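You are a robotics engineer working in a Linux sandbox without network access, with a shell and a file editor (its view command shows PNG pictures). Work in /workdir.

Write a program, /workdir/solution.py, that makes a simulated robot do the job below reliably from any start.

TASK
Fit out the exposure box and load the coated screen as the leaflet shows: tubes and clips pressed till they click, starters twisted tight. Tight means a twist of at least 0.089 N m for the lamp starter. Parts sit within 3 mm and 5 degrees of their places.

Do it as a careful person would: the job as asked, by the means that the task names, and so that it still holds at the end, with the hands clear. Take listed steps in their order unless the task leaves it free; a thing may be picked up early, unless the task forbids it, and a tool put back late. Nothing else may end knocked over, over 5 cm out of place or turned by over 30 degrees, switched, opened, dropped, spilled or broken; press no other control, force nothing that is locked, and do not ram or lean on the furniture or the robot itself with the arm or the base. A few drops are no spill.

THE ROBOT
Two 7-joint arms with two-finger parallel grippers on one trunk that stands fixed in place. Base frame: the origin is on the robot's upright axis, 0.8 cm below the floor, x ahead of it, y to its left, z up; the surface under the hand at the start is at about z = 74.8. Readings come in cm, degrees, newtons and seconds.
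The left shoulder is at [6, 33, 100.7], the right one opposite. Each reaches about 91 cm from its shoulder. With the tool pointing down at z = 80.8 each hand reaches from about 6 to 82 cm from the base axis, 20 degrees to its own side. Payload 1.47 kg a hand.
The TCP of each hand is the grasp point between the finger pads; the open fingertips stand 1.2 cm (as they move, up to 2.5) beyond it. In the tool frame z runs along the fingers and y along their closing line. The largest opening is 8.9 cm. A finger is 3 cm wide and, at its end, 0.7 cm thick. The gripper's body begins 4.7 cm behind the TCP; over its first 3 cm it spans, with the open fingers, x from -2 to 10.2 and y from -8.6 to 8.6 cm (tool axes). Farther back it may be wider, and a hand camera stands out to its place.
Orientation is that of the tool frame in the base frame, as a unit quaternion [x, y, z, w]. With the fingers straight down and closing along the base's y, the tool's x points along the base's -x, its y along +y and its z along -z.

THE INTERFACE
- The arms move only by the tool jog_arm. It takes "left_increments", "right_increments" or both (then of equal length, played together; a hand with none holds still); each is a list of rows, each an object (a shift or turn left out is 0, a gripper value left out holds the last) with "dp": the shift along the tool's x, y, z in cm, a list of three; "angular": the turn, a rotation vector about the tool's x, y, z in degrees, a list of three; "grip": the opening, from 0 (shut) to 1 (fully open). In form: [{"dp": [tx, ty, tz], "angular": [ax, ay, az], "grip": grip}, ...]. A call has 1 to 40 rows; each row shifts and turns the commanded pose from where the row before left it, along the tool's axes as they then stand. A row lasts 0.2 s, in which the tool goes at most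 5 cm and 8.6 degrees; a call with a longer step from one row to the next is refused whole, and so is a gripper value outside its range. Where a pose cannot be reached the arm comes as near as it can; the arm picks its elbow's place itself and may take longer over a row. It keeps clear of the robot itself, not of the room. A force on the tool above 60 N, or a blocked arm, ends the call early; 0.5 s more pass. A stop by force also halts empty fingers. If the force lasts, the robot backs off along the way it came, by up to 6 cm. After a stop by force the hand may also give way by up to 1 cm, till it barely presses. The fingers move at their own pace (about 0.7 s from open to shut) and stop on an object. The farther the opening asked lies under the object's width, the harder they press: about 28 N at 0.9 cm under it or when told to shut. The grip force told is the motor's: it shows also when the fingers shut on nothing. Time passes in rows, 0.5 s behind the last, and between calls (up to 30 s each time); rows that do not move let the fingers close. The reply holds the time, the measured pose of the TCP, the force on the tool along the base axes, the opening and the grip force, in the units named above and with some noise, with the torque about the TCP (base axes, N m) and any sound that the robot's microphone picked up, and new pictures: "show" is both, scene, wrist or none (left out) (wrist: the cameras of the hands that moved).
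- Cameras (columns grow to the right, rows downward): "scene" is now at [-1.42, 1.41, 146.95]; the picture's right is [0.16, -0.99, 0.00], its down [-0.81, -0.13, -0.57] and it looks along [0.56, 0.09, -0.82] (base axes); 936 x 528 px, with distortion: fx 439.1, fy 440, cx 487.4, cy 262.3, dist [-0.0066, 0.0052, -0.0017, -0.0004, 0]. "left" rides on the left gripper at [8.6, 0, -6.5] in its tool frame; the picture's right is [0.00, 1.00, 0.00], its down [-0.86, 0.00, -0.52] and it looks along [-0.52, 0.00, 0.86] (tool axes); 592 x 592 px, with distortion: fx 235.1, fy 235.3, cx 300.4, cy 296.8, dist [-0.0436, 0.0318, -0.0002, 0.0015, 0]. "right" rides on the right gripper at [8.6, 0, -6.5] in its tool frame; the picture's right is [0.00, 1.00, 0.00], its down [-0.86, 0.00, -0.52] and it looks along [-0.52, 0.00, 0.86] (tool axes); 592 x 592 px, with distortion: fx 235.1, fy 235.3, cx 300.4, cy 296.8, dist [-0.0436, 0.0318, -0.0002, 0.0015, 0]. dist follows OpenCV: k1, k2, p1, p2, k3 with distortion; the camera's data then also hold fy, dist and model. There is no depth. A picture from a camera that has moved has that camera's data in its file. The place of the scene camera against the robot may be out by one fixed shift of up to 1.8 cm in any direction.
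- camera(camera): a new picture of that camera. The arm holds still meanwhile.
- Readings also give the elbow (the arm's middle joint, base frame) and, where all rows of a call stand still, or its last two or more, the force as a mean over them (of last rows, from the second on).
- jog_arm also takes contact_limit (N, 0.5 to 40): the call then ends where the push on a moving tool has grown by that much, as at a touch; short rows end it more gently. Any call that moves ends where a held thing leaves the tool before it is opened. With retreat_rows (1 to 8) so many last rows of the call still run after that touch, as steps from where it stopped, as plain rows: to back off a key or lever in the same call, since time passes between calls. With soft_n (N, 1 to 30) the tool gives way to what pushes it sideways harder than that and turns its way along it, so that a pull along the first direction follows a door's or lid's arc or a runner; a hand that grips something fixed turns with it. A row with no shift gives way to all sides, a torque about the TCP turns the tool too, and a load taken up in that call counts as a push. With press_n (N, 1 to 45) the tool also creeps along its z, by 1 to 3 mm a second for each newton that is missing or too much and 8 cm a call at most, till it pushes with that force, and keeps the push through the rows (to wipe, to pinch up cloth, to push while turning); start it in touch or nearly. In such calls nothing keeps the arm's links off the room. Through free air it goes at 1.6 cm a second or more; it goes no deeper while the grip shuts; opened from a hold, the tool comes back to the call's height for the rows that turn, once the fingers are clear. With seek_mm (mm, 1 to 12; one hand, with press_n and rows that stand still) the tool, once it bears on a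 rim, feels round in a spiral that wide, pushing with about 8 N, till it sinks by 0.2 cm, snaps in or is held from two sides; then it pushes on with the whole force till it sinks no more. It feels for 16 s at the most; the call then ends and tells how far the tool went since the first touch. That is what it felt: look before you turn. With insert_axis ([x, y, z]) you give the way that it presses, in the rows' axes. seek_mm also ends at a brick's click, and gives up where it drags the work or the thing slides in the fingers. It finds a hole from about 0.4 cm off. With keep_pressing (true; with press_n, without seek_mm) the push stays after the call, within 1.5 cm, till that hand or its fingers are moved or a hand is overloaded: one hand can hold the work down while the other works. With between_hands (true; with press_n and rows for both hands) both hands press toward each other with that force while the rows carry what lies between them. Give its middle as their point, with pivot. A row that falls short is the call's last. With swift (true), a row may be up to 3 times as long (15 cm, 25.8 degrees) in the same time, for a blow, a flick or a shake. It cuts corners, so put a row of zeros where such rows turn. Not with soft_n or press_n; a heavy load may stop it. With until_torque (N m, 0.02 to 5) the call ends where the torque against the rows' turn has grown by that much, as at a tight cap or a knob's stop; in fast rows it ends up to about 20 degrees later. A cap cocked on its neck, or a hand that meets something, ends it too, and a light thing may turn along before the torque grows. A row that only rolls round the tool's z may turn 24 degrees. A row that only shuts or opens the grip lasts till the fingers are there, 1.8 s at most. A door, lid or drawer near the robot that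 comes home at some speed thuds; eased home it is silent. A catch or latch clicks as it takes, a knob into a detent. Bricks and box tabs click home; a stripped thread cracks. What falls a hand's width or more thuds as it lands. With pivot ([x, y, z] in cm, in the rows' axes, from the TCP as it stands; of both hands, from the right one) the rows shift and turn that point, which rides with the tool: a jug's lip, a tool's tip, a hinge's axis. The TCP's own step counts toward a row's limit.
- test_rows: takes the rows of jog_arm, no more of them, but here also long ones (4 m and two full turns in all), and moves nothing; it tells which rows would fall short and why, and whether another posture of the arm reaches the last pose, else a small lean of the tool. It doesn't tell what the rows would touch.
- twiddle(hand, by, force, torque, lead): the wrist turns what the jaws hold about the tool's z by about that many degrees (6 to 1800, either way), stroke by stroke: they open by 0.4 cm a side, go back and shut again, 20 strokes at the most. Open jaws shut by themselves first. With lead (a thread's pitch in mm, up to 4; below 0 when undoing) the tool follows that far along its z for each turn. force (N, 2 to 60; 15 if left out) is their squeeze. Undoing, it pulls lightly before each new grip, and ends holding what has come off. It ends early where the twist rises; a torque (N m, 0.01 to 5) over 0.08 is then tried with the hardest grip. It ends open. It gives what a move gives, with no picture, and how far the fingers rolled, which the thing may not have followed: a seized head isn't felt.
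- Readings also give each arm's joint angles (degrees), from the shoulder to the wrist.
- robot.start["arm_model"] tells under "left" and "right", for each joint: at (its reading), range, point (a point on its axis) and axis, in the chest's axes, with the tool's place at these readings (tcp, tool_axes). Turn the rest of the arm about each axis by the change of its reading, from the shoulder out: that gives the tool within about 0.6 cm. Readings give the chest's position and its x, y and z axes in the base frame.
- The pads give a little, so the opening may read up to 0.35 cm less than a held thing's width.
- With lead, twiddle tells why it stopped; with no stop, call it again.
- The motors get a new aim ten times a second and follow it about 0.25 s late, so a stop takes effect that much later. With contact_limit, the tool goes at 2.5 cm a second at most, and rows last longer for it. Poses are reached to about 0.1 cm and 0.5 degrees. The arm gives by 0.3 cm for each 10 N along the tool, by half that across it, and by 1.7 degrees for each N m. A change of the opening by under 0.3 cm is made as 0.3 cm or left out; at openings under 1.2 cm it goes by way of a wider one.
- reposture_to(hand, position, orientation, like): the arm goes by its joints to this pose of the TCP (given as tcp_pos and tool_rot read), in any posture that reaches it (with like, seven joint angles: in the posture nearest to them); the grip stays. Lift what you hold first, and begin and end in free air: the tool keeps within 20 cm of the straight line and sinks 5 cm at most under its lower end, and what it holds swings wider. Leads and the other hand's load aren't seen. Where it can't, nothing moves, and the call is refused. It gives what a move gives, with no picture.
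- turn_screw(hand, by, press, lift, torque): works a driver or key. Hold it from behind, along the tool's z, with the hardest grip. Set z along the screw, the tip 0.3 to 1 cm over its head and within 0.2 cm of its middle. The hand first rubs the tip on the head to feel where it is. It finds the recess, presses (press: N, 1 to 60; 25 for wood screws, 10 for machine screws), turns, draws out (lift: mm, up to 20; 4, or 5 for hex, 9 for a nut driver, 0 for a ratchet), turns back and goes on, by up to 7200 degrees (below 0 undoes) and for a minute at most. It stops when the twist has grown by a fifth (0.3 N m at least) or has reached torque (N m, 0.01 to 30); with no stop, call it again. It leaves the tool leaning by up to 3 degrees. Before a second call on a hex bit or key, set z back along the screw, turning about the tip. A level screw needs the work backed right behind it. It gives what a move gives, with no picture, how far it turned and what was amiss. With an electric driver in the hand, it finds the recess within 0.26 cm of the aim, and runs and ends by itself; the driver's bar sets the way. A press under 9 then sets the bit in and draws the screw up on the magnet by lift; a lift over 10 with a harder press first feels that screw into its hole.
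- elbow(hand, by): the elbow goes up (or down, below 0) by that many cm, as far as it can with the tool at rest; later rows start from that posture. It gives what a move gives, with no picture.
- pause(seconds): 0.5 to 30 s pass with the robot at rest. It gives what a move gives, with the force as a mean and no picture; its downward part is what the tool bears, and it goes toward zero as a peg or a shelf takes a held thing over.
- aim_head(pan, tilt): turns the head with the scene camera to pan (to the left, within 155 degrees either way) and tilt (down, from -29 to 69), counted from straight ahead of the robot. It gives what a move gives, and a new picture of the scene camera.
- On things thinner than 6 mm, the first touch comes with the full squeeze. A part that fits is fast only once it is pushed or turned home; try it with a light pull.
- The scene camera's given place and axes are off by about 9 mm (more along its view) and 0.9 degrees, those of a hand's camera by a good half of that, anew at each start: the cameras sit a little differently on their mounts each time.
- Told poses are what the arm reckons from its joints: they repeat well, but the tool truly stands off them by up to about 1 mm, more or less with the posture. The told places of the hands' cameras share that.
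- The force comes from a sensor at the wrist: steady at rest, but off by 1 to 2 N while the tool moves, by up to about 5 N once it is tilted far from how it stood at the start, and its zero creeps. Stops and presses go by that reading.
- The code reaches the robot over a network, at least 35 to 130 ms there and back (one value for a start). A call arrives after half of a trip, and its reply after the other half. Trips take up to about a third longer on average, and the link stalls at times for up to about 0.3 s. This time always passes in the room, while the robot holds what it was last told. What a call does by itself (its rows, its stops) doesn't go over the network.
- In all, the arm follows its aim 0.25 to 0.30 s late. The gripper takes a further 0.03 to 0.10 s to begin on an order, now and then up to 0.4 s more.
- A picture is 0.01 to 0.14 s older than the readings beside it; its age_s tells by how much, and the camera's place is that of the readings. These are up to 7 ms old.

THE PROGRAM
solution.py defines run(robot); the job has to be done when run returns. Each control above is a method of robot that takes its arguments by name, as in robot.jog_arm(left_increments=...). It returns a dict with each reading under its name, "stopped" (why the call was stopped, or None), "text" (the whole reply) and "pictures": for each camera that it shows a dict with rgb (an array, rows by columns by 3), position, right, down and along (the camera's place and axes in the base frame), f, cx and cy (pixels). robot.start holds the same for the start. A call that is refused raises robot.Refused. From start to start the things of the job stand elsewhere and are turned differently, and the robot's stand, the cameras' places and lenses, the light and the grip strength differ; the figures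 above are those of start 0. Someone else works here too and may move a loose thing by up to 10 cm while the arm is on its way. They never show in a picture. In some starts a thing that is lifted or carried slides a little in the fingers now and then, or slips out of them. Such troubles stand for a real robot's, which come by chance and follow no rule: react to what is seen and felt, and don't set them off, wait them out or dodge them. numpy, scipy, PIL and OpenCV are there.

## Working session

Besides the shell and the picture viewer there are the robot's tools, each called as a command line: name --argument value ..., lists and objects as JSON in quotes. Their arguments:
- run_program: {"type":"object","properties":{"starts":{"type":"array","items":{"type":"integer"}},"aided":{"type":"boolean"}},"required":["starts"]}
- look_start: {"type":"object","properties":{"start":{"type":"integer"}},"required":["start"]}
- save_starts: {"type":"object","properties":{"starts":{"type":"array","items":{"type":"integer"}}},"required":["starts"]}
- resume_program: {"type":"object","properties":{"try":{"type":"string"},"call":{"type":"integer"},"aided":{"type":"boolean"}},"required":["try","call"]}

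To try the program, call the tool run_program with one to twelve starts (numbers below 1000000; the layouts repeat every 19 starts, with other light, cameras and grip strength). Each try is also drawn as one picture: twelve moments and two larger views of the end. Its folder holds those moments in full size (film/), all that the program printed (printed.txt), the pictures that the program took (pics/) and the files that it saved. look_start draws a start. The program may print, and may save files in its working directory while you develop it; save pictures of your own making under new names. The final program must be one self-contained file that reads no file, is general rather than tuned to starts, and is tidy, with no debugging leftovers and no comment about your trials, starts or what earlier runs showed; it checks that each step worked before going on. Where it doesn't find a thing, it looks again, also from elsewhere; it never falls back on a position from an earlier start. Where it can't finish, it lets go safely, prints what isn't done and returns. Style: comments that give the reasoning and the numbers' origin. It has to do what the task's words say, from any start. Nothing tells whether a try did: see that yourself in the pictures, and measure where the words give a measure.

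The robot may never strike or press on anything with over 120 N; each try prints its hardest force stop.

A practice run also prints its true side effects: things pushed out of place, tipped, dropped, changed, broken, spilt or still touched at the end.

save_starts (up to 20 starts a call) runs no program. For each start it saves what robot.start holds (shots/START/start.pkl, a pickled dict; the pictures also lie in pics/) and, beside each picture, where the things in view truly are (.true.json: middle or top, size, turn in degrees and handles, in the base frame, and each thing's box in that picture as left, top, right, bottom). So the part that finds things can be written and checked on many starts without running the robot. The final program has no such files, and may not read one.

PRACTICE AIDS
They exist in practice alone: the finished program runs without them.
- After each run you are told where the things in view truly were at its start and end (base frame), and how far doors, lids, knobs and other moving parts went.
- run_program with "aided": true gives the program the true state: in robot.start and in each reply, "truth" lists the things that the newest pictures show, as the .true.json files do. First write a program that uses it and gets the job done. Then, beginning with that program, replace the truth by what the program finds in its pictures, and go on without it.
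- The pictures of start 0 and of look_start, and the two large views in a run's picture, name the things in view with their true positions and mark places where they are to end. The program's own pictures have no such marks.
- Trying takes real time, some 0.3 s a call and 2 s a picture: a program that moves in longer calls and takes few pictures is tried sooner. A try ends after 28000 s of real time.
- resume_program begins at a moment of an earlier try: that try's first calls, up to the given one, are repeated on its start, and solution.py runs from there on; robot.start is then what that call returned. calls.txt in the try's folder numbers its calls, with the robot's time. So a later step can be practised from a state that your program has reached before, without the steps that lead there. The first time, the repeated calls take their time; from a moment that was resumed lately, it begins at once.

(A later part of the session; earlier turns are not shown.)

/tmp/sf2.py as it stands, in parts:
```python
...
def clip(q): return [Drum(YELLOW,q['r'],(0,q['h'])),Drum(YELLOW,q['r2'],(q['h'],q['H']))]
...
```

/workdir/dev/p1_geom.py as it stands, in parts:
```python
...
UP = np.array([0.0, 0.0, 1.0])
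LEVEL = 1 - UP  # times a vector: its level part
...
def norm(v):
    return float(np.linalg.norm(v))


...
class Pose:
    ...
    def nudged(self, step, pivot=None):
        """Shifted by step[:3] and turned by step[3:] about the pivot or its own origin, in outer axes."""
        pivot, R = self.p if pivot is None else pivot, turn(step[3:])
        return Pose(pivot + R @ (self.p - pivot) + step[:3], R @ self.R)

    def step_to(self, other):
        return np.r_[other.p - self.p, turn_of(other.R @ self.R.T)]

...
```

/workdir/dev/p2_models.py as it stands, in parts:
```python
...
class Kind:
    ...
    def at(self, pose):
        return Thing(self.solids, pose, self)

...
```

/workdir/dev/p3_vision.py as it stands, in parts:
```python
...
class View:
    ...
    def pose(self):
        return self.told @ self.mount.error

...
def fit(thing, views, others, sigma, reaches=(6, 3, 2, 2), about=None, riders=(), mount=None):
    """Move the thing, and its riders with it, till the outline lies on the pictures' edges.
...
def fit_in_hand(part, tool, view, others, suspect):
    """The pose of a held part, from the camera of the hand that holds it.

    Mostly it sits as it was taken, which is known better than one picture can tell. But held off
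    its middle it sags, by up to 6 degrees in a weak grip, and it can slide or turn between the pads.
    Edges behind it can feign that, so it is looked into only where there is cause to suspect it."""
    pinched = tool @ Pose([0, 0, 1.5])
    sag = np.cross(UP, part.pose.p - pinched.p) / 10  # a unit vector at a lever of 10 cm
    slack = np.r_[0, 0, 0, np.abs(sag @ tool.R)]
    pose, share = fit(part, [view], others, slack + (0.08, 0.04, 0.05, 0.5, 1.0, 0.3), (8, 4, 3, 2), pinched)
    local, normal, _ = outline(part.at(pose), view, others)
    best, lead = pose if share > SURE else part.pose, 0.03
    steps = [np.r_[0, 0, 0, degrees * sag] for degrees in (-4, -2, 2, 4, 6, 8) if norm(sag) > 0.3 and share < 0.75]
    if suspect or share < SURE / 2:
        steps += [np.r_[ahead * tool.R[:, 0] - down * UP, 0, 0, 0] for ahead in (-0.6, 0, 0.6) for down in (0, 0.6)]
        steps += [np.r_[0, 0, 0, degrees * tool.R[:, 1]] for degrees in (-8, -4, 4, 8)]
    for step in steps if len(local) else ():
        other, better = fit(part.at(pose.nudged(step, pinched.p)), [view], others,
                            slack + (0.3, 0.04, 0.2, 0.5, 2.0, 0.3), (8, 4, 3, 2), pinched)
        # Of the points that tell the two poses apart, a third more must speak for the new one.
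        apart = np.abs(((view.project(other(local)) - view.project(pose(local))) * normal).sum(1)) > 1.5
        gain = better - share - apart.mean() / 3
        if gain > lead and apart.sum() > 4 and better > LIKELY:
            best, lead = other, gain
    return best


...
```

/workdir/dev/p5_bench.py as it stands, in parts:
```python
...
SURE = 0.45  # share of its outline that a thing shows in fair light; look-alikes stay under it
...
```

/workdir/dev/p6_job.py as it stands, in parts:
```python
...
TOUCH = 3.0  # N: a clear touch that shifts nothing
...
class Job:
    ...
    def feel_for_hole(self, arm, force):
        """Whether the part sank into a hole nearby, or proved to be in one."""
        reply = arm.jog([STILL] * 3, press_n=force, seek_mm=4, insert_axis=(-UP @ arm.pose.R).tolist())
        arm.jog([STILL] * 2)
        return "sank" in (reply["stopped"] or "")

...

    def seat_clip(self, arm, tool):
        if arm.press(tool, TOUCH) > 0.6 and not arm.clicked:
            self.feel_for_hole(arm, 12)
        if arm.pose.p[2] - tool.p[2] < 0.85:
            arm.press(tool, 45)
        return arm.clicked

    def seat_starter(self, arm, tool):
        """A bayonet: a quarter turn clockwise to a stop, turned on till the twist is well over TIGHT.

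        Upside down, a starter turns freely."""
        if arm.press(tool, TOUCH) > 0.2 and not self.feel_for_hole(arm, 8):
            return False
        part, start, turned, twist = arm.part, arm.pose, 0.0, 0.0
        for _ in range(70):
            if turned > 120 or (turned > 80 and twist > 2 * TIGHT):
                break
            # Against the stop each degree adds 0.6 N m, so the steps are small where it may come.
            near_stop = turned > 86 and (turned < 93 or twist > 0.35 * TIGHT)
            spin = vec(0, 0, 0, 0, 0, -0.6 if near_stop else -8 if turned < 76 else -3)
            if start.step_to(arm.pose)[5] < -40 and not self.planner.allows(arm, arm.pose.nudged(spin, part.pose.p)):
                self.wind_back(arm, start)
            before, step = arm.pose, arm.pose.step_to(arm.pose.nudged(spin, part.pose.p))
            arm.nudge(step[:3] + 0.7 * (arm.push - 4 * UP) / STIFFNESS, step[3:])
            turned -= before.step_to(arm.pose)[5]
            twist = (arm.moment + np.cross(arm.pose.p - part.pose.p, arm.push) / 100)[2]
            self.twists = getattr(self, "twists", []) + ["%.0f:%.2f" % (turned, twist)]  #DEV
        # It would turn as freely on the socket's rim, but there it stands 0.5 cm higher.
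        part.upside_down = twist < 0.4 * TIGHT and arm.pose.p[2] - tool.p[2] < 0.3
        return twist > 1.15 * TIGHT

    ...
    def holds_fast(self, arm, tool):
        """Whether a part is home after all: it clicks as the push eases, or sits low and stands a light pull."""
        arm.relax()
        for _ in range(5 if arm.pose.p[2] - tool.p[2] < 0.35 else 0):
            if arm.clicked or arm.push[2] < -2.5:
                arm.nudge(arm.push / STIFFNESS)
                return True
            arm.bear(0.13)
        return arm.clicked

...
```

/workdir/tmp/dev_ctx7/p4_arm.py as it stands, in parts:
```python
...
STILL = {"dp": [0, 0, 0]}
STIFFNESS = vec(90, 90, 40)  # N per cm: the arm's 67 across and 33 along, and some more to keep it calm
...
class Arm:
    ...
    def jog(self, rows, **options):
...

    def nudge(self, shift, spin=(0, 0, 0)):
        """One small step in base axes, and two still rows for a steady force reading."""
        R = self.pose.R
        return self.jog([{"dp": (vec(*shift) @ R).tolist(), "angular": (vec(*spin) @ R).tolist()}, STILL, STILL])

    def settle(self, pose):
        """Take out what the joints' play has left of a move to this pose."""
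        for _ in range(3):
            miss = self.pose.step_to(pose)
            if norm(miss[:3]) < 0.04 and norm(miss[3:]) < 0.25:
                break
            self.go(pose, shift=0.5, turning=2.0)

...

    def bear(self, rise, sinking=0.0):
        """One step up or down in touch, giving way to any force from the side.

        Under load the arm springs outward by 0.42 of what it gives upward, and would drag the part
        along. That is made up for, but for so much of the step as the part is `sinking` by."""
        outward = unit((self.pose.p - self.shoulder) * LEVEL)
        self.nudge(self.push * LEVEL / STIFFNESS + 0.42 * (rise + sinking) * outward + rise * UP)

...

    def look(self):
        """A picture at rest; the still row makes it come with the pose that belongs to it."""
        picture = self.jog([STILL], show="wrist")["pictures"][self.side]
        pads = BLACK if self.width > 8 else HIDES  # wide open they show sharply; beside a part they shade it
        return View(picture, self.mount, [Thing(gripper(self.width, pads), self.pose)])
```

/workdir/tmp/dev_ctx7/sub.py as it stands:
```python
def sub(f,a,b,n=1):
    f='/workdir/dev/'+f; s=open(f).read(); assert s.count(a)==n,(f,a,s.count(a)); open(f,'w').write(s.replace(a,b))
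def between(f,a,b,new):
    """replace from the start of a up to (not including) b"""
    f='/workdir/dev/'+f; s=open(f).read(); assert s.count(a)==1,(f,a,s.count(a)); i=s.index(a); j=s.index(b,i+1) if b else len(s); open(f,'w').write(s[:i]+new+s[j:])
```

resume_program --try "runs/032_start48" --call 701

```text
start 48: the program ran to its end; ended at 1215 s after 10 calls; force stops 0; side effects: ex clip3 is still touched; picture: runs/034_start48/film.png
truly, at the start (base frame, cm): exposure box middle [51.5, 25.8, 78.7], turned -83.0 degrees; acrylic pane middle [40.5, 65.7, 76.9], turned -87.0 degrees; coated screen middle [71.7, 68.6, 76.5], turned -169.0 degrees; pressure pad middle [72.7, -8.7, 78.2], turned -87.0 degrees; steel weight middle [62.2, 1.3, 78.5], turned 93.0 degrees; steel weight middle [62.6, -6.7, 78.5], turned 93.0 degrees; lamp tube middle [41.1, -10.3, 76.7], turned -87.0 degrees; lamp tube middle [45.8, -10.1, 76.7], turned -87.0 degrees; lamp tube middle [50.5, -9.9, 76.7], turned -87.0 degrees; lamp starter middle [58.4, 6.8, 75.9], turned -154.0 degrees; lamp starter middle [56.9, -3.8, 76.4], turned 101.0 degrees; lamp starter middle [56.5, -8.9, 77.2], turned 93.0 degrees; pane clip middle [57.2, -15.7, 76.3], turned -50.0 degrees; pane clip middle [60.2, -23.3, 76.3], turned 171.0 degrees; pane clip middle [63.3, -14.4, 76.3], turned 93.0 degrees; pane clip middle [71.4, -31.8, 75.7], turned 154.0 degrees
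truly, at the end (base frame, cm): exposure box middle [51.5, 25.8, 78.7], turned -83.0 degrees; acrylic pane middle [51.4, 25.7, 82.5], turned -83.0 degrees; coated screen middle [71.7, 68.6, 76.5], turned -169.0 degrees; pressure pad middle [72.7, -8.7, 78.2], turned -87.0 degrees; lamp tube middle [51.2, 28.8, 77.9], turned -83.0 degrees; lamp tube middle [45.0, 28.0, 77.9], turned -83.0 degrees; lamp tube middle [57.3, 29.5, 77.9], turned -83.0 degrees; lamp starter middle [53.0, 13.7, 78.6], turned -56.0 degrees; lamp starter middle [46.8, 12.9, 78.6], turned -60.0 degrees; lamp starter middle [59.1, 14.4, 78.6], turned 70.0 degrees; pane clip middle [65.8, 16.4, 82.5], turned -18.0 degrees; pane clip middle [39.8, 13.3, 82.5], turned -153.0 degrees; pane clip middle [37.2, 35.1, 82.5], turned -98.0 degrees; pane board middle [49.9, 66.3, 75.1], turned -87.0 degrees
1197.8 [-0.01  0.01  0.    0.    0.    0.  ] [-0.3  0.1  1. ] [-0.06 -0.02 -0.02] False 
1199.0 [-0.01  0.   -0.01  0.2  -0.15 -0.  ] [-0.4  0.5  3.7] [-0.11  0.   -0.02] False 
1200.3 [-0.03 -0.05 -0.02 -0.06  0.12 -0.04] [0.  1.  6.1] [-0.09 -0.04 -0.02] False 
1201.5 [-0.05 -0.04 -0.02 -0.33  0.11  0.03] [1.4 3.4 7.9] [-0.04 -0.08 -0.02] False 
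1202.8 [-0.06 -0.04 -0.02  0.05 -0.1  -0.01] [ 0.4  0.8 11.5] [-0.1  -0.09 -0.02] False 
1204.0 [-0.07 -0.06 -0.02  0.2  -0.15 -0.  ] [ 0.7  3.3 13.5] [-0.09 -0.1  -0.02] False 
1205.3 [-0.06 -0.04 -0.02 -0.12 -0.06  0.08] [ 1.   2.3 16.1] [-0.04 -0.14 -0.03] False 
1206.5 [-0.07 -0.05 -0.03  0.08 -0.21  0.08] [ 1.8  3.  18.9] [-0.07 -0.12 -0.03] False 
[-0.34 -0.68 -2.1  -1.65  1.02 -0.06] [-0.02 -0.04 -0.11 -0.09  0.05 -0.  ] [ 0.42  0.91 -0.  ]
1210.6 [-0.06 -0.04 -0.03 -0.27 -0.01  0.07] [ 2.6  5.6 17.8] [ 0.06 -0.16 -0.02] False 
1214.6 [-0.05 -0.03 -0.16  0.13  0.09 -0.23] [ 2.7  6.1 16.9] [ 0.03 -0.14 -0.03] True
```

```bash
cd /workdir && export OMP_NUM_THREADS=1 OPENBLAS_NUM_THREADS=1 && cat > /tmp/e.py <<'EOF'
import sys; sys.path.insert(0,'/workdir/dev')
from sub import *
between('p4_arm.py','''    def bear(self''','''    def look(self)''','''    def give(self):
        """The step by which the arm gives for each newton of upward push.

        As measured, it turns about a point by its shoulder, by a radian for 360 N m."""
        lever = 0.9 * (self.pose.p - self.shoulder - 6 * UP)
        spin = np.cross(lever, UP) / 36000
        return np.r_[np.cross(spin, lever), np.degrees(spin)]

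    def bear(self, more, sinking=0.0, spin=(0, 0, 0)):
        """One step in touch that adds so many newtons straight down, and gives way to any force from the side."""
        step = -more * self.give()
        self.nudge(step[:3] + self.push * LEVEL / STIFFNESS - sinking * UP, step[3:] + spin)

    def press(self, goal, force):
        """Sink toward a pose, and up to 1 cm past it, till the push is `force` or something clicks.

        In free air each step is steered back onto the line. Returns how far above the goal it ended."""
        sank = 0.0
        for _ in range(40):
            miss = self.pose.step_to(goal)
            if self.push[2] > force or self.clicked or miss[2] > 1.0:
                break
            if norm(self.push) < 1.2:
                self.nudge([*miss[:2], -0.2], miss[3:])
            else:
                self.bear(min(2.5, force + 1 - self.push[2]), sank, miss[3:] / 2)
                sank = np.clip(self.pose.step_to(goal)[2] - miss[2], 0, 0.1)
        return self.pose.p[2] - goal.p[2]

    def shove(self, force):
        """Push that hard for a moment. Far out the arm gives so much for it that it cannot be kept up past a call."""
        step = (self.push[2] - force) * self.give() / 6
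        self.jog([self.row(step)] * 6 + [STILL] * 3 + [self.row(-step)] * 6 + [STILL] * 2)

    def relax(self):
        """Take the push off, or the hand would jump when the fingers open."""
        for _ in range(5):
            if self.push[2] < 4 and norm(self.push[:2]) < 2:
                break
            self.bear(0.7 * (2 - self.push[2]))

''')
between('p4_arm.py','''    def nudge(self''','''    def settle(''','''    def row(self, step):
        """The row for a small shift and turn in base axes."""
        return {"dp": (step[:3] @ self.pose.R).tolist(), "angular": (step[3:] @ self.pose.R).tolist()}

    def nudge(self, shift, spin=(0, 0, 0)):
        """One small step, and two still rows for a steady force reading."""
        return self.jog([self.row(np.r_[shift, spin]), STILL, STILL])

''')
between('p6_job.py','''    def seat_clip(''','''    def seat_starter''','''    def seat_clip(self, arm, tool):
        """A clip may need up to 42 N. It gets what it needs in stages, all under the robot's stop at 60."""
        if arm.press(tool, TOUCH) > 0.6 and not arm.clicked:
            self.feel_for_hole(arm, 12)
        if arm.pose.p[2] - tool.p[2] < 0.85:
            arm.press(tool, 16)
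            for force in (26, 35, 44, 52):
                if not arm.clicked and arm.push[2] > 8:
                    arm.shove(force)
        return arm.clicked

''')
sub('p6_job.py','arm.bear(0.13)','arm.bear(-1.5)')
between('p3_vision.py','''    if suspect or share < SURE / 2:''','''        # Of the points that tell''','''    slide = 0.6 if part.kind.size > 5 else 0.1  # a small part would look the same anywhere on the line of sight
    if suspect or share < SURE / 2:
        steps += [np.r_[k * slide * tool.R[:, 0] - down * UP, 0, 0, 0] for k in (-1, 0, 1) for down in (0, 0.6)]
        steps += [np.r_[0, 0, 0, degrees * tool.R[:, 1]] for degrees in (-8, -4, 4, 8)]
    for step in steps if len(local) else ():
        other, better = fit(part.at(pose.nudged(step, pinched.p)), [view], others,
                            slack + (slide / 2, 0.04, 0.2, 0.5, 2.0, 0.3), (8, 4, 3, 2), pinched)
''')
EOF
python3 /tmp/e.py; grep -n "bear(" dev/p*.py
for s in 39 44 46 47 48 49 51 53 55 59; do echo -n "$s: "; awk '/===== lamp tube/,/===== lamp starter/' data/032_start$s/log.txt | grep "=> True off\|=> False off" | sed 's/.*=>//; s/M .*//' | tr '\n' '|'; echo; done;  awk '/===== steel/,/inspect/' data/032_start46/log.txt | grep -v "TEXT\|fit exposure" | cut -c1-190
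```

```text
dev/p4_arm.py:195:    def bear(self, more, sinking=0.0, spin=(0, 0, 0)):
dev/p4_arm.py:212:                self.bear(min(2.5, force + 1 - self.push[2]), sank, miss[3:] / 2)
dev/p4_arm.py:226:            self.bear(0.7 * (2 - self.push[2]))
dev/p6_job.py:408:            arm.bear(-1.5)
39:  True off [-0.01 -0.03  0.  ] F [ 0.5 -0.9  6.3] | True off [-0.04  0.   -0.12] F [-0.1 -0.5 21.4] | True off [-0.04 -0.01 -0.04] F [-0.3 -0.3  5.9] |
44:  True off [-0.   -0.    0.03] F [0.9 0.4 3.7] | True off [ 0.01  0.02 -0.02] F [-2.3  1.2  4.1] | True off [-0.01  0.    0.05] F [-0.3  1.3  6.8] |
46:  True off [ 0.   -0.06 -0.03] F [ 0.7 -0.4  5.4] | True off [-0.01  0.    0.07] F [0.6 1.2 7.6] | True off [-0.01 -0.04  0.01] F [-3.1  -1.71  6.9 ] |
47:  False off [-0.05 -0.03 -0.05] F [-1.3  -0.4  26.29] | False off [ 0.    0.02 -0.14] F [-2.51  0.7  29.49] | True off [ 0.05  0.09 -0.05] F [1.3 2.9 8.3] | True off [ 0.04  0.02 -0.02] F [-0.6 -0.2  6.5] | True off [ 0.01 -0.01  0.01] F [-2.4 -0.1  7.6] |
48:  True off [-0.04 -0.04 -0.02] F [-1.1  -2.4   8.01] | True off [-0.06 -0.05 -0.1 ] F [-1.6 -1.2 26.7] | True off [-0.04 -0.06 -0.04] F [-2.5 -0.5  9.1] |
49:  True off [0.02 0.02 0.01] F [-2.71 -0.8  14.9 ] | True off [-0.01 -0.02 -0.  ] F [0.5 0.5 9.4] | True off [-0.02 -0.    0.04] F [0.5 2.5 0.7] |
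51:  True off [-0.    0.02 -0.01] F [2.  0.4 9.6] | True off [ 0.06  0.01 -0.01] F [ 1.   0.8 -0.1] | True off [-0.    0.02  0.  ] F [ 1.4  1.6 13.1] |
53:  True off [0.04 0.03 0.03] F [ 0.4 -0.9  3.2] | True off [ 0.1  -0.03 -0.02] F [-0.   0.7  1.8] | True off [-0.01 -0.01  0.1 ] F [ 0.9 -0.4  5.4] |
55:  True off [-0.05  0.02  0.22] F [-1.1  1.   1.9] | True off [0.04 0.02 0.06] F [-1.5  1.5  1.7] | True off [ 0.02  0.05 -0.06] F [-5.   1.2  7.2] |
59:  True off [-0.06 -0.    0.03] F [ 0.09 -0.3  27.5 ] | True off [-0.04 -0.01  0.11] F [-2.2  0.1  6.8] | True off [-0.02  0.04  0.02] F [-1.4  0.   6.8] |
[903 1303 p84]  ===== steel weight
[903 1303 p84]  pick steel weight@[ 63.75 -10.    75.65] opt(right c0.0 lean0 op4.0 [ 63.75 -10.    75.65]) opt(right c0.0 lean0 op4.0 [50.42  9.54 84.82])
[905 1309 p85]   fit steel weight 1 step [ 0.05 -0.11 -0.01  0.28 -0.33  0.  ] share 0.64 err [ 0.08 -0.03  0.04]
[908 1313 p86]   fit steel weight 1 step [-0.08  0.01 -0.01 -0.09 -0.25 -0.01] share 0.48 err [-0.01 -0.02  0.03]
[908 1313 p86]   fit steel weight 2 step [ 0.09 -0.04 -0.11  0.01 -1.84  0.01] share 0.55 err [-0.02 -0.06 -0.09]
[908 1313 p86]   fit steel weight 2 step [-0.04 -0.02  0.01  0.   -0.    0.  ] share 0.53 err [-0.01 -0.08 -0.08]
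[916 1320 p86]   close_on right steel weight@[ 63.69 -10.18  75.52] 
[917 1322 p86]    => w 2.36 F [ 0.5 -0.2  0.2] j [ 33.  39. -14.  88.  11.  55.  -0.]
[918 1323 p86]   => True WEIGHT steel weight 5.1 w 2.36
[918 1323 p86]  place opt(right c0.0 lean0 op4.0 [50.42  9.54 84.82]) P[8. 0. 3.]
[920 1326 p87]   in hand steel weight step [0. 0. 0.] [-0. -0.  0.] share 0.33 was err [-0.01 -0.15 -0.07] now err [-0.01 -0.15 -0.07]
[922 1329 p88]   in hand steel weight step [0. 0. 0.] [-0.  0.  0.] share 0.25 was err [-0.01 -0.13 -0.09] now err [-0.01 -0.13 -0.09]
[923 1332 p88]   lay_in right P[50.4   9.57 91.6 ]
[923 1332 p88]    press P[50.4   9.57 91.6 ] 6.60
[930 1340 p88]     => -0.08 F [-0.  -0.5  7.9] click False
[943 1355 p88]    => True off [ 0.14 -0.09 -0.08] F [-1.21 -0.    5.6 ] M [ 0.07  0.01 -0.01] 
[947 1359 p88]   check_laid right steel weight@[50.4   9.58 84.84] P[8. 0. 3.]
[950 1363 p90]    fit steel weight 2 step [ 0.25 -0.11 -0.02  0.06  0.08  0.  ] share 0.44 err [ 0.04 -0.13 -0.03]
[950 1363 p90]    TROUBLE the steel weight is not in its place
[950 1363 p90]  empty_hands
[950 1363 p90]  look_again steel weight
[958 1391 p93]   review  
[958 1391 p93]    fit steel weight 3 step [-0.03 -0.06 -0.01  0.17 -0.15  0.01] share 0.73 err [-0.01  0.02  0.04]
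[958 1391 p93]    fit steel weight 3 step [-0.   -0.01 -0.    0.   -0.    0.  ] share 0.72 err [-0.01  0.02  0.04]
[958 1391 p93]    fit steel weight 3 step [ 0.02  0.14  0.11 -0.13 -0.67  0.01] share 0.57 err [0.02 0.01 0.08]
[958 1391 p93]    fit steel weight 3 step [-0.01  0.   -0.   -0.   -0.    0.  ] share 0.54 err [0.02 0.01 0.08]
[958 1391 p93]    => wei[ 58.5 -16.6  75.6] wei[50.6  9.6 84.9]
[958 1391 p93]  pick steel weight@[50.62  9.61 84.88] opt(right c0.0 lean0 op4.0 [50.62  9.61 84.88]) opt(right c0.0 lean0 op4.0 [50.28  9.59 84.79])
[962 1407 p94]   fit steel weight 1 step [ 0.11  0.07 -0.    0.18  0.12  0.  ] share 0.41 err [0.13 0.07 0.07]
[965 1411 p95]   fit steel weight 1 step [-0.06 -0.18 -0.01  0.11 -0.2  -0.  ] share 0.45 err [ 0.07 -0.11  0.06]
[965 1411 p95]   fit steel weight 2 step [ 0.24  0.04 -0.19  1.6  -4.14 -0.01] share 0.46 err [ 0.08 -0.16 -0.14]
[973 1419 p95]   close_on right steel weight@[50.91  9.55 84.67] 
[974 1420 p95]    => w 2.36 F [ 0.    0.69 -0.21] j [ 16.  32.  36.  90. -23.  61.  16.]
[975 1422 p95]   => True WEIGHT steel weight 5.4 w 2.36
[975 1422 p95]  place opt(right c0.0 lean0 op4.0 [50.28  9.59 84.79]) P[8. 0. 3.]
[977 1424 p96]   in hand steel weight step [-0. -0.  0.] [0. 0. 0.] share 0.14 was err [ 0.02 -0.15 -0.1 ] tilt 5 now err [ 0.02 -0.15 -0.1 ] tilt 5
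[979 1427 p97]   in hand steel weight step [ 0. -0.  0.] [-0.  0. -0.] share 0.19 was err [ 0.05 -0.18 -0.12] tilt 4 now err [ 0.05 -0.18 -0.12] tilt 4
[983 1432 p97]   lay_in right P[50.34  9.52 91.46]
[983 1432 p97]    press P[50.34  9.52 91.46] 6.91
[990 1440 p97]     => -0.01 F [1.18 0.68 7.5 ] click False
[1003 1455 p97]    => True off [ 0.01  0.01 -0.1 ] F [-1.1  0.5  7.6] M [-0.04 -0.07  0.01] 
[1006 1458 p97]   check_laid right steel weight@[50.39  9.55 84.8 ] P[8. 0. 3.]
[1009 1462 p99]    fit steel weight 2 step [ 0.23  0.06 -0.02 -0.26  0.31 -0.  ] share 0.41 err [ 0.01 -0.18 -0.03]
[1009 1462 p99]    TROUBLE the steel weight is not in its place
[1009 1462 p99]  empty_hands
[1009 1462 p99]  look_again steel weight
[1016 1489 p102]   review  
[1016 1489 p102]    fit steel weight 3 step [ 0.02 -0.   -0.02  0.11 -0.14  0.01] share 0.72 err [0.   0.01 0.02]
[1016 1489 p102]    fit steel weight 3 step [-0. -0. -0.  0. -0.  0.] share 0.71 err [0.   0.01 0.02]
[1016 1489 p102]    fit steel weight 3 step [ 0.05  0.23  0.11  0.25 -0.71  0.01] share 0.55 err [0.02 0.04 0.07]
[1016 1489 p102]    fit steel weight 3 step [-0.01  0.    0.    0.   -0.    0.  ] share 0.55 err [0.02 0.04 0.08]
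[1016 1489 p102]    => wei[ 58.5 -16.6  75.6] wei[50.6  9.8 84.9]
[1016 1489 p102]  pick steel weight@[50.62  9.84 84.88] opt(left c0.0 lean0 op4.0 [50.62  9.84 84.88]) opt(left c0.0 lean0 op4.0 [50.27  9.6  84.79])
[1018 1497 p103]   fit steel weight 1 step [-0.06 -0.01 -0.01  0.2  -0.16 -0.  ] share 0.54 err [-0.05  0.02  0.07]
[1021 1500 p104]   fit steel weight 1 step [ 0.04  0.03 -0.02 -0.03 -0.03 -0.  ] share 0.53 err [-0.02  0.05  0.05]
[1021 1500 p104]   fit steel weight 2 step [ 0.11 -0.09 -0.1  -1.42 -2.2  -0.  ] share 0.58 err [-0.02  0.04 -0.05]
[1021 1500 p104]   fit steel weight 2 step [-0.09  0.04  0.05 -0.   -0.    0.  ] share 0.52 err [-0.06  0.05 -0.  ]
[1029 1508 p104]   close_on left steel weight@[50.54  9.85 84.8 ] 
[1030 1509 p104]    => w 2.36 F [-0.2  0.3  0. ] j [ 48.  10. -22. 115.   4.  57.  -8.]
[1031 1510 p104]   STOPPED jog_arm  the held thing left the tool; the commanded pose is now the measured 
[1031 1510 p104]   TROUBLE the steel weight slipped out of the fingers
[1031 1510 p104]  empty_hands
[1031 1510 p104]  look_again steel weight
[1037 1527 p107]   review  
[1037 1527 p107]    fit steel weight 3 step [-0.    0.02  0.02  0.04 -0.13  0.01] share 0.73 err [-0.01  0.02  0.03]
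[1037 1527 p107]    fit steel weight 3 step [-0.  0.  0.  0. -0.  0.] share 0.72 err [-0.01  0.03  0.03]
[1037 1527 p107]    find steel weight 1 [0.56 0.41 0.4  0.38 0.34 0.19 0.17]
[1037 1527 p107]    fit steel weight 3 step [-0.    0.   -0.    0.02  0.04  0.01] share 0.54 err [0.04 0.06 0.09]
[1037 1527 p107]    fit steel weight 3 step [-0.03 -0.01  0.    0.   -0.    0.  ] share 0.53 err [0.03 0.06 0.09]
[1037 1527 p107]    => wei[ 58.5 -16.6  75.6] wei[50.6  9.9 84.9]
[1037 1527 p107]  pick steel weight@[50.63  9.86 84.89] opt(left c0.1 lean0 op4.0 [50.63  9.86 84.89]) opt(left c0.1 lean0 op4.0 [50.28  9.59 84.79])
[1039 1557 p108]   fit steel weight 1 step [-0.07 -0.06 -0.01  0.01 -0.21  0.  ] share 0.47 err [-0.06 -0.01  0.08]
[1042 1561 p109]   fit steel weight 1 step [ 0.05  0.06 -0.02 -0.15  0.02 -0.  ] share 0.52 err [-0.01  0.06  0.07]
[1042 1561 p109]   fit steel weight 2 step [ 0.09  0.01 -0.18  0.85 -2.61  0.02] share 0.56 err [-0.07  0.03 -0.12]
[1042 1561 p109]   fit steel weight 2 step [-0.07 -0.02  0.08  0.   -0.    0.  ] share 0.50 err [-0.07  0.03 -0.04]
[1050 1569 p109]   close_on left steel weight@[50.53  9.83 84.76] 
[1051 1570 p109]    => w 2.36 F [-0.1  0.   0.7] j [ 59.  11. -33. 114.   7.  57.  37.]
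[1052 1572 p109]   => True WEIGHT steel weight 4.6 w 2.36
[1052 1572 p109]  place opt(left c0.1 lean0 op4.0 [50.28  9.59 84.79]) P[8. 0. 3.]
[1054 1574 p110]   in hand steel weight step [ 0.   -0.01 -0.01] [ 0.1  0.3 -0. ] share 0.48 was err [-0.13 -0.03 -0.01] now err [-0.12 -0.01  0.  ]
[1056 1576 p111]   in hand steel weight step [-0. -0.  0.] [ 0. -0.  0.] share 0.36 was err [-0.1  -0.01  0.03] now err [-0.1  -0.01  0.03]
[1057 1578 p111]   lay_in left P[50.28  9.57 91.59]
[1057 1578 p111]    press P[50.28  9.57 91.59] 6.10
[1061 1583 p111]     => 0.40 F [-0.1   0.62  7.7 ] click False
[1074 1598 p111]    => True off [ 0.02 -0.02 -0.  ] F [-1.19 -0.11  7.6 ] M [0.07 0.08 0.02] 
[1077 1602 p111]   check_laid left steel weight@[50.29  9.58 84.77] P[8. 0. 3.]
[1080 1605 p113]    fit steel weight 2 step [-0.04  0.03 -0.03  0.26 -0.2   0.  ] share 0.56 err [-0.16 -0.03 -0.06]
[1080 1605 p113]  pick steel weight@[ 58.49 -16.57  75.63] opt(left c1.0 lean12 op4.0 [ 58.49 -16.57  75.63]) opt(left c1.0 lean12 op4.0 [51.01 25.54 84.77])
[1082 1611 p114]   fit steel weight 1 step [-0.01  0.09 -0.01  0.14 -0.04 -0.  ] share 0.76 err [-0.02  0.11  0.03]
[1085 1615 p115]   fit steel weight 1 step [ 0.01  0.   -0.01 -0.26 -0.21 -0.  ] share 0.71 err [-0.03  0.13  0.02]
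[1085 1615 p115]   fit steel weight 2 step [-0.    0.01 -0.05 -0.13 -0.09  0.01] share 0.75 err [-0.03  0.14 -0.04]
[1085 1615 p115]   fit steel weight 2 step [-0.  0.  0. -0. -0.  0.] share 0.76 err [-0.03  0.14 -0.04]
[1093 1622 p115]   close_on left steel weight@[ 58.47 -16.46  75.56] 
[1094 1624 p115]    => w 2.36 F [-0.6 -0.4  0.1] j [ 52.  51. -13.  69.  14.  49.  -9.]
[1095 1627 p115]   => True WEIGHT steel weight 4.6 w 2.36
[1095 1627 p115]  place opt(left c1.0 lean12 op4.0 [51.01 25.54 84.77]) P[-8.  0.  3.]
[1097 1632 p116]   in hand steel weight step [ 0. -0.  0.] [ 0.  0. -0.] share 0.37 was err [-0.09  0.02 -0.02] now err [-0.09  0.02 -0.02]
[1099 1635 p117]   in hand steel weight step [ 0.  0. -0.] [ 0. -0. -0.] share 0.28 was err [-0.06 -0.   -0.03] now err [-0.06 -0.   -0.03]
[1103 1640 p117]   lay_in left P[50.99 25.55 91.71]
[1103 1640 p117]    press P[50.99 25.55 91.71] 6.10
[1109 1647 p117]     => 0.01 F [1.8  0.41 6.9 ] click False
[1122 1662 p117]    => True off [-0.   -0.07  0.01] F [-0.89  0.61  4.9 ] M [-0.04 -0.06 -0.01] 
[1126 1666 p117]   check_laid left steel weight@[51.   25.54 84.79] P[-8.  0.  3.]
[1129 1670 p119]    fit steel weight 2 step [ 0.03  0.09 -0.07 -0.06 -0.18  0.  ] share 0.51 err [-0.07  0.12 -0.06]
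[1129 1670 p119]  inspect
```

```bash
cd /workdir && for k in "acrylic pane/,/===== pane clip" "coated/,/===== pressure" "pressure/,/===== steel" "steel/,/inspect"; do echo "$k"; for s in 39 44 46 47 48 49 53 55 59; do echo -n "$s: "; awk "/===== $k/" data/032_start$s/log.txt | grep -A3 " lay_in " | grep "=>" | sed 's/.*=>//; s/M .*//; s/F.*click.*/->/; s/True off//' | tr '\n' ' '; echo; done; done; for s in 39 44 46 47 49 53 55 59; do echo $s; awk '/inspect/,0' data/032_start$s/log.txt | grep "fit [cps]" | sed 's/.*fit//' | cut -c1-130; done
```

```text
acrylic pane/,/===== pane clip
39:  0.01 ->   [-0.01  0.05 -0.02] F [-0.58 -0.09  6.4 ]  
44:  0.08 ->   [-0.03 -0.    0.06] F [-0.47 -2.82  7.56]  
46:  0.07 ->   [0.02 0.05 0.06] F [-3.08  1.17  7.52]  
47:  0.06 ->   [-0.01 -0.04  0.02] F [-0.72 -0.71  6.6 ]  
48:  0.04 ->   [ 0.   -0.04  0.02] F [-0.14  0.56  3.19]  
49:  0.08 ->   [-0.03  0.02  0.07] F [-2.32 -0.87  7.99]  
53:  0.10 ->   [-0.04  0.04  0.07] F [-0.43  1.59  5.89]  
55:  -0.09 ->   [ 0.    0.01 -0.16] F [-0.44  0.41  6.61]  
59:  0.12 ->   [0.06 0.05 0.11] F [-1.17  0.99  4.79]  
coated/,/===== pressure
39: 
44:  0.02 ->   [ 0.03  0.01 -0.02] F [-0.22  0.87  5.19]  
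46: 
47:  -0.02 ->   [-0.05 -0.01 -0.09] F [-0.72  0.3   5.4 ]  
48: 
49:  0.05 ->   [0.04 0.1  0.  ] F [-0.21 -0.    3.9 ]  
53: 
55:  0.08 ->   [0.   0.05 0.02] F [0.18 0.39 3.71]  
59:  0.14 ->   [0.03 0.07 0.  ] F [-0.51  1.31  5.9 ]  
pressure/,/===== steel
39: 
44:  0.06 ->   [-0.    0.01  0.05] F [-1.   -0.51  4.5 ]  
46: 
47:  0.06 ->   [-0.02  0.02  0.05] F [ 0.19 -0.52  4.29]  
48: 
49:  0.02 ->   [-0.03 -0.02  0.01] F [-1.19 -0.22  4.48]  
53: 
55:  0.18 ->   [-0.03 -0.03  0.16] F [-0.61 -0.8   3.  ]  
59:  -0.02 ->   [-0.04 -0.04 -0.  ] F [-0.4 -0.1  5.8]  
steel/,/inspect
39: 
44:  0.10 ->   [ 0.01 -0.05  0.07] F [-1.04 -0.38  7.71]   0.06 ->   [-0.04 -0.01  0.05] F [0.15 0.11 5.61]  
46: 
47:  0.10 ->   [-0.05 -0.03  0.08] F [ 0.11 -0.3   4.8 ]   0.12 ->   [-0.07 -0.02  0.12] F [0.58 0.71 7.7 ]  
48: 
49:  0.14 ->   [-0.02 -0.03  0.14] F [-0.8  -0.01  5.3 ]   0.10 ->   [ 0.01 -0.01  0.1 ] F [-0.91  0.92  7.9 ]  
53: 
55:  0.24 ->   [ 0.   -0.03  0.26] F [0.12 0.33 7.  ]   -0.07 ->   [ 0.03 -0.04 -0.06] F [0.72 0.8  5.7 ]  
59:  0.09 ->   [-0.   -0.14  0.06] F [-1.27  2.44  6.3 ]   0.09 ->   [-0.05  0.07  0.09] F [0.01 2.36 7.5 ]  
39
 pane clip 3 step [-0.01 -0.02  0.06  0.14 -0.2   0.  ] share 0.80 err [ 0.01 -0.01  0.11]
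 pane clip 3 step [ 0.02 -0.04 -0.02  0.2   0.04 -0.  ] share 0.88 err [ 0.03 -0.    0.03]
 pane clip 3 step [ 0.   -0.02 -0.    0.15  0.09  0.  ] share 0.92 err [-0.02  0.01  0.05]
 pane clip 3 step [-0.02 -0.   -0.01  0.18  0.11 -0.  ] share 0.94 err [-0.03  0.    0.04]
 coated screen 3 step [-0.04  0.02 -0.02 -0.01  0.03  0.24] share 0.91 err [-0.01  0.05 -0.04]
 pressure pad 3 step [ 0.05 -0.05  0.09 -0.29 -0.43  0.23] share 0.76 err [0.02 0.05 0.14]
 steel weight 3 step [ 0.07  0.03  0.06  0.09  0.13 -0.  ] share 0.58 err [-0.03  0.01  0.02]
 steel weight 3 step [ 0.09 -0.01  0.03 -0.13  0.1  -0.  ] share 0.59 err [ 0.    0.02 -0.02]
44
 pane clip 3 step [-0.01 -0.01  0.04 -0.04 -0.15  0.  ] share 0.85 err [-0.04 -0.12  0.03]
 pane clip 3 step [-0.01 -0.    0.01  0.32 -0.08  0.  ] share 0.87 err [ 0.01 -0.07 -0.  ]
 pane clip 3 step [-0.03  0.02 -0.01  0.01  0.05  0.  ] share 0.76 err [-0.02 -0.12 -0.03]
 pane clip 3 step [-0.02  0.01 -0.04  0.18 -0.02 -0.  ] share 0.89 err [-0.06 -0.08 -0.05]
 coated screen 3 step [ 0.    0.02 -0.01  0.03  0.04 -0.1 ] share 0.85 err [-0.05 -0.09  0.01]
 pressure pad 3 step [ 0.12 -0.04  0.13 -0.05 -0.94  0.14] share 0.79 err [ 0.02 -0.07  0.11]
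 steel weight 3 step [ 0.12 -0.01  0.07  0.04  0.25  0.  ] share 0.63 err [-0.03 -0.04  0.06]
 steel weight 3 step [ 0.04 -0.04  0.02 -0.07 -0.08  0.  ] share 0.61 err [ 0.03 -0.06  0.01]
46
 pane clip 3 step [-0.01 -0.02  0.01  0.18 -0.08  0.  ] share 0.88 err [ 0.01 -0.03 -0.01]
 pane clip 3 step [ 0.02 -0.01 -0.01 -0.01 -0.23  0.  ] share 0.79 err [-0.    0.05 -0.02]
 pane clip 3 step [-0.02  0.02  0.02  0.19 -0.    0.  ] share 0.87 err [-0.02 -0.01  0.01]
 pane clip 3 step [-0.01  0.01 -0.    0.07  0.07  0.  ] share 0.90 err [-0.   -0.02 -0.02]
 coated screen 3 step [ 0.01  0.02 -0.02  0.04 -0.01  0.05] share 0.84 err [-0.03  0.01 -0.01]
 pressure pad 3 step [ 0.05 -0.03  0.15  0.28 -1.02 -0.08] share 0.77 err [-0.04  0.01  0.13]
 steel weight 3 step [ 0.13 -0.15  0.06  0.17  0.45  0.  ] share 0.54 err [0.01 0.02 0.05]
 steel weight 3 step [ 0.07 -0.06  0.08  0.06  0.07  0.  ] share 0.66 err [0.02 0.07 0.06]
47
 pane clip 3 step [-0.02 -0.02  0.03  0.05 -0.06  0.  ] share 0.88 err [-0.07  0.02 -0.05]
 pane clip 3 step [ 0.   -0.01 -0.02  0.1  -0.13  0.  ] share 0.94 err [-0.12  0.02 -0.1 ]
 pane clip 3 step [-0.03  0.03  0.02  0.14  0.05  0.  ] share 0.91 err [-0.1   0.14 -0.06]
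 pane clip 3 step [-0.03  0.01  0.    0.34  0.15  0.  ] share 0.92 err [-0.06  0.01 -0.07]
 coated screen 3 step [ 0.1   0.   -0.    0.07 -0.1   0.09] share 0.93 err [-0.07  0.07 -0.05]
 pressure pad 3 step [ 0.01 -0.06  0.02 -0.78  0.79  0.05] share 0.69 err [-0.09  0.08  0.04]
 steel weight 3 step [ 0.08 -0.05  0.07  0.11  0.11  0.  ] share 0.51 err [-0.08  0.13 -0.01]
 steel weight 3 step [ 0.02 -0.01  0.09 -0.01  0.31  0.  ] share 0.56 err [-0.11  0.03  0.01]
49
 pane clip 3 step [-0.02 -0.01 -0.   -0.04  0.06  0.  ] share 0.77 err [-0.03 -0.04 -0.02]
 pane clip 3 step [ 0.04  0.02  0.03  0.03 -0.16 -0.  ] share 0.89 err [ 0.02 -0.04  0.01]
 pane clip 3 step [-0.05  0.03 -0.03  0.26  0.12  0.  ] share 0.89 err [-0.09  0.01 -0.05]
 pane clip 3 step [-0.01  0.02 -0.01  0.11  0.18 -0.  ] share 0.87 err [ 0.04 -0.02 -0.03]
 coated screen 3 step [-0.04 -0.   -0.04  0.17 -0.13 -0.09] share 0.90 err [-0.07  0.03 -0.03]
 pressure pad 3 step [-0.02 -0.08 -0.07 -0.25  1.41  0.16] share 0.64 err [-0.06  0.    0.01]
 steel weight 3 step [ 0.08 -0.01  0.03  0.37  0.2  -0.  ] share 0.57 err [0.04 0.02 0.01]
 steel weight 3 step [ 0.07  0.02  0.02  0.1   0.22 -0.  ] share 0.57 err [ 0.04 -0.01  0.  ]
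53
 pane clip 3 step [-0.    0.    0.02  0.12 -0.07  0.  ] share 0.80 err [ 0.01 -0.02 -0.03]
 pane clip 3 step [-0.03  0.05  0.03  0.26  0.04  0.  ] share 0.89 err [ 0.04 -0.02 -0.02]
 pane clip 3 step [0.   0.   0.04 0.04 0.06 0.  ] share 0.77 err [ 0.08 -0.13 -0.01]
 pane clip 3 step [-0.03  0.02  0.05  0.04 -0.09  0.  ] share 0.77 err [ 0.   -0.06 -0.01]
 coated screen 3 step [-0.01 -0.01 -0.01 -0.03 -0.18 -0.02] share 0.84 err [-0.02 -0.05 -0.03]
 pressure pad 3 step [ 0.14 -0.05 -0.05 -0.93  0.26  0.16] share 0.70 err [-0.01 -0.06 -0.  ]
 steel weight 3 step [ 0.24  0.02  0.02  0.2   0.43 -0.  ] share 0.68 err [ 0.04 -0.   -0.04]
 steel weight 3 step [ 0.05 -0.01  0.04  0.32  0.14 -0.  ] share 0.60 err [ 0.04 -0.02 -0.01]
55
 pane clip 3 step [-0.    0.02  0.04  0.09 -0.02  0.  ] share 0.87 err [ 0.08 -0.09  0.04]
 pane clip 3 step [-0.03  0.06 -0.02  0.18 -0.16 -0.  ] share 0.84 err [ 0.01 -0.06 -0.02]
 pane clip 3 step [-0.03  0.03 -0.03 -0.07  0.25 -0.  ] share 0.88 err [-0.02 -0.05 -0.02]
 pane clip 3 step [-0.02 -0.    0.02  0.08  0.04  0.  ] share 0.88 err [ 0.03 -0.07  0.03]
 coated screen 3 step [ 0.01 -0.01 -0.   -0.2   0.    0.2 ] share 0.92 err [ 0.09 -0.11  0.03]
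 pressure pad 3 step [0.07 0.05 0.11 1.25 0.43 0.17] share 0.72 err [ 0.01 -0.01  0.12]
 steel weight 3 step [-0.02 -0.01  0.01 -0.28  0.12  0.  ] share 0.61 err [-0.    0.03  0.02]
 steel weight 3 step [ 0.05 -0.04  0.05  0.   -0.23  0.  ] share 0.55 err [-0.03 -0.09  0.05]
59
 pane clip 3 step [-0.02  0.02  0.02  0.06 -0.04  0.  ] share 0.91 err [-0.05 -0.03 -0.01]
 pane clip 3 step [-0.03 -0.01  0.01 -0.04 -0.02  0.  ] share 0.70 err [ 0.03  0.05 -0.01]
 pane clip 3 step [0.01 0.   0.04 0.12 0.11 0.  ] share 0.93 err [-0.03  0.09  0.02]
 pane clip 3 step [-0.    0.    0.03 -0.03  0.    0.  ] share 0.81 err [-0.03 -0.01  0.01]
 coated screen 3 step [-0.01  0.02 -0.01  0.16 -0.21  0.17] share 0.88 err [-0.01 -0.   -0.  ]
 pressure pad 3 step [ 0.09 -0.1  -0.05 -1.39  0.13  0.06] share 0.76 err [ 0.01  0.04 -0.07]
 steel weight 3 step [ 0.07 -0.05  0.02  0.29  0.55  0.  ] share 0.55 err [-0.02  0.07 -0.  ]
 steel weight 3 step [0.09 0.02 0.08 0.18 0.04 0.  ] share 0.62 err [-0.07  0.01  0.06]
```

```bash
cd /workdir && for s in 39 44 46 47 49 53 55 59; do echo $s; awk '/===== pressure/,/===== steel/' data/032_start$s/log.txt | grep "in hand\|fit pressure\| place " | tail -5 | sed 's/^[^]]*] *//; s/pressure pad//' | cut -c1-150; done
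```

```text
39
fit  2 step [ 0.02  0.   -0.   -0.09 -0.49 -0.03] share 0.87 err [0.04 0.02 0.02] tilt 4
place opt(right c1.4 lean15 op3.2 [48.75 20.74 80.16]) P[0.   0.   0.17]
in hand  step [ 0.04  0.   -0.01] [-0.1 -0.1 -0. ] share 0.88 was err [-0.   -0.    0.06] now err [0.   0.03 0.09]
in hand  step [ 0.03 -0.01 -0.01] [ 0.1 -0.  -0.1] share 0.84 was err [-0.01  0.08  0.05] tilt 1 now err [-0.02  0.1   0.06] tilt 1
fit  2 step [-0.04 -0.05  0.03 -0.28  0.62  0.07] share 0.88 err [-0.01  0.01  0.06]
44
fit  2 step [ 0.01  0.01  0.04 -0.13 -0.1   0.04] share 0.83 err [0.05 0.02 0.05] tilt 2
place opt(right c2.5 lean28 op3.2 [54.8  21.46 81.79]) P[0.   0.   0.17]
in hand  step [ 0.   -0.   -0.01] [-0.  -0.2 -0. ] share 0.79 was err [-0.07  0.08  0.12] now err [-0.07  0.07  0.13]
in hand  step [ 0.01  0.   -0.01] [-0. -0.  0.] share 0.76 was err [-0.04  0.05  0.06] tilt 1 now err [-0.04  0.05  0.08] tilt 1
fit  2 step [-0.   -0.02  0.04 -0.31  0.29  0.11] share 0.94 err [-0.02  0.04  0.09]
46
fit  2 step [ 0.02 -0.01  0.03 -0.01 -0.25  0.01] share 0.87 err [ 0.05 -0.05  0.09] tilt 3
place opt(right c1.4 lean15 op3.2 [50.63 17.58 81.8 ]) P[0.   0.   0.17]
in hand  step [ 0.03 -0.   -0.  ] [ 0.1 -0.1  0. ] share 0.78 was err [ 0.13 -0.03  0.01] now err [ 0.12 -0.    0.02]
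in hand  step [ 0.02  0.   -0.02] [-0.   0.1  0. ] share 0.78 was err [ 0.15 -0.    0.  ] tilt 1 now err [0.15 0.01 0.02] tilt 1
fit  2 step [-0.   -0.05  0.03 -0.22  0.37 -0.17] share 0.85 err [0.1  0.05 0.06]
47
fit  2 step [ 0.18 -0.06 -0.02  0.87  0.36  0.  ] share 0.33 err [-4.58  1.93  0.17] tilt 2
place opt(left c3.6 lean40 op3.2 [49.53 25.2  80.26]) P[0.   0.   0.17]
in hand  step [ 0.03  0.01 -0.01] [-0.2  0.   0. ] share 0.75 was err [-0.01  0.01  0.1 ] tilt 1 now err [-0.02 -0.01  0.12] tilt 1
in hand  step [ 0.01 -0.   -0.01] [ 0.1 -0.  -0.1] share 0.88 was err [ 0.01 -0.03  0.05] tilt 1 now err [ 0.02 -0.03  0.06] tilt 1
fit  2 step [ 0.02  0.04  0.02  0.04 -0.76  0.1 ] share 0.90 err [-0.03  0.03  0.1 ]
49
fit  2 step [ 0.    0.    0.01  0.01 -0.01 -0.01] share 0.89 err [0.02 0.05 0.04] tilt 3
place opt(right c3.5 lean40 op3.2 [46.85 26.69 79.98]) P[0.   0.   0.17]
in hand  step [ 0.    0.   -0.01] [ 0.   0.1 -0. ] share 0.78 was err [-0.04  0.03  0.02] now err [-0.04  0.03  0.03]
in hand  step [ 0.03 -0.01  0.  ] [ 0.1  0.2 -0. ] share 0.84 was err [0.04 0.03 0.03] now err [0.03 0.06 0.05]
fit  2 step [ 0.02 -0.06  0.   -0.09 -0.02 -0.36] share 0.79 err [ 0.01 -0.01  0.06]
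53
fit  2 step [ 0.01  0.   -0.   -0.03 -0.02  0.01] share 0.85 err [0.07 0.1  0.06] tilt 6
place opt(right c2.4 lean15 op6.6 [59.16 11.95 80.11]) P[0.   0.   0.17]
in hand  step [-0.01  0.01 -0.02] [-0.2 -0.9 -0. ] share 0.80 was err [-0.01  0.1   0.01] tilt 1 now err [0.   0.05 0.02] tilt 1
in hand  step [ 0.05  0.   -0.  ] [ 0.  -0.5 -0. ] share 0.76 was err [0.02 0.04 0.1 ] now err [0.03 0.07 0.12]
fit  2 step [ 0.03  0.08  0.06  1.28 -0.28 -0.11] share 0.92 err [0.03 0.1  0.15]
55
fit  2 step [ 0.01 -0.04 -0.04 -0.05 -0.3   0.02] share 0.83 err [-0.02 -0.09 -0.01] tilt 2
place opt(right c2.4 lean28 op3.2 [52.76 25.03 80.06]) P[0.   0.   0.17]
in hand  step [ 0.02  0.01 -0.  ] [-0.1  0.   0. ] share 0.97 was err [-0.04  0.01  0.03] tilt 1 now err [-0.02 -0.    0.04] tilt 1
in hand  step [ 0.   -0.01 -0.01] [ 0.1  0.  -0. ] share 0.96 was err [ 0.03 -0.05  0.06] tilt 1 now err [ 0.02 -0.04  0.07] tilt 1
fit  2 step [-0.06 -0.1   0.06 -0.7   0.14 -0.01] share 0.88 err [-0.02 -0.07 -0.01]
59
fit  2 step [-0.  0. -0.  0. -0.  0.] share 0.79 err [0.01 0.07 0.  ]
place opt(left c3.6 lean28 op6.6 [63.02 26.38 81.68]) P[0.   0.   0.17]
in hand  step [-0.    0.   -0.02] [ 0.1 -0.  -0. ] share 0.70 was err [ 0.03  0.07 -0.06] now err [ 0.03  0.06 -0.04]
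in hand  step [-0.01  0.    0.01] [-0.1 -0.  -0. ] share 0.78 was err [-0.07 -0.03 -0.  ] now err [-0.06 -0.04 -0.01]
fit  2 step [ 0.02 -0.    0.07  0.08 -0.04 -0.16] share 0.90 err [0.   0.11 0.01]
```

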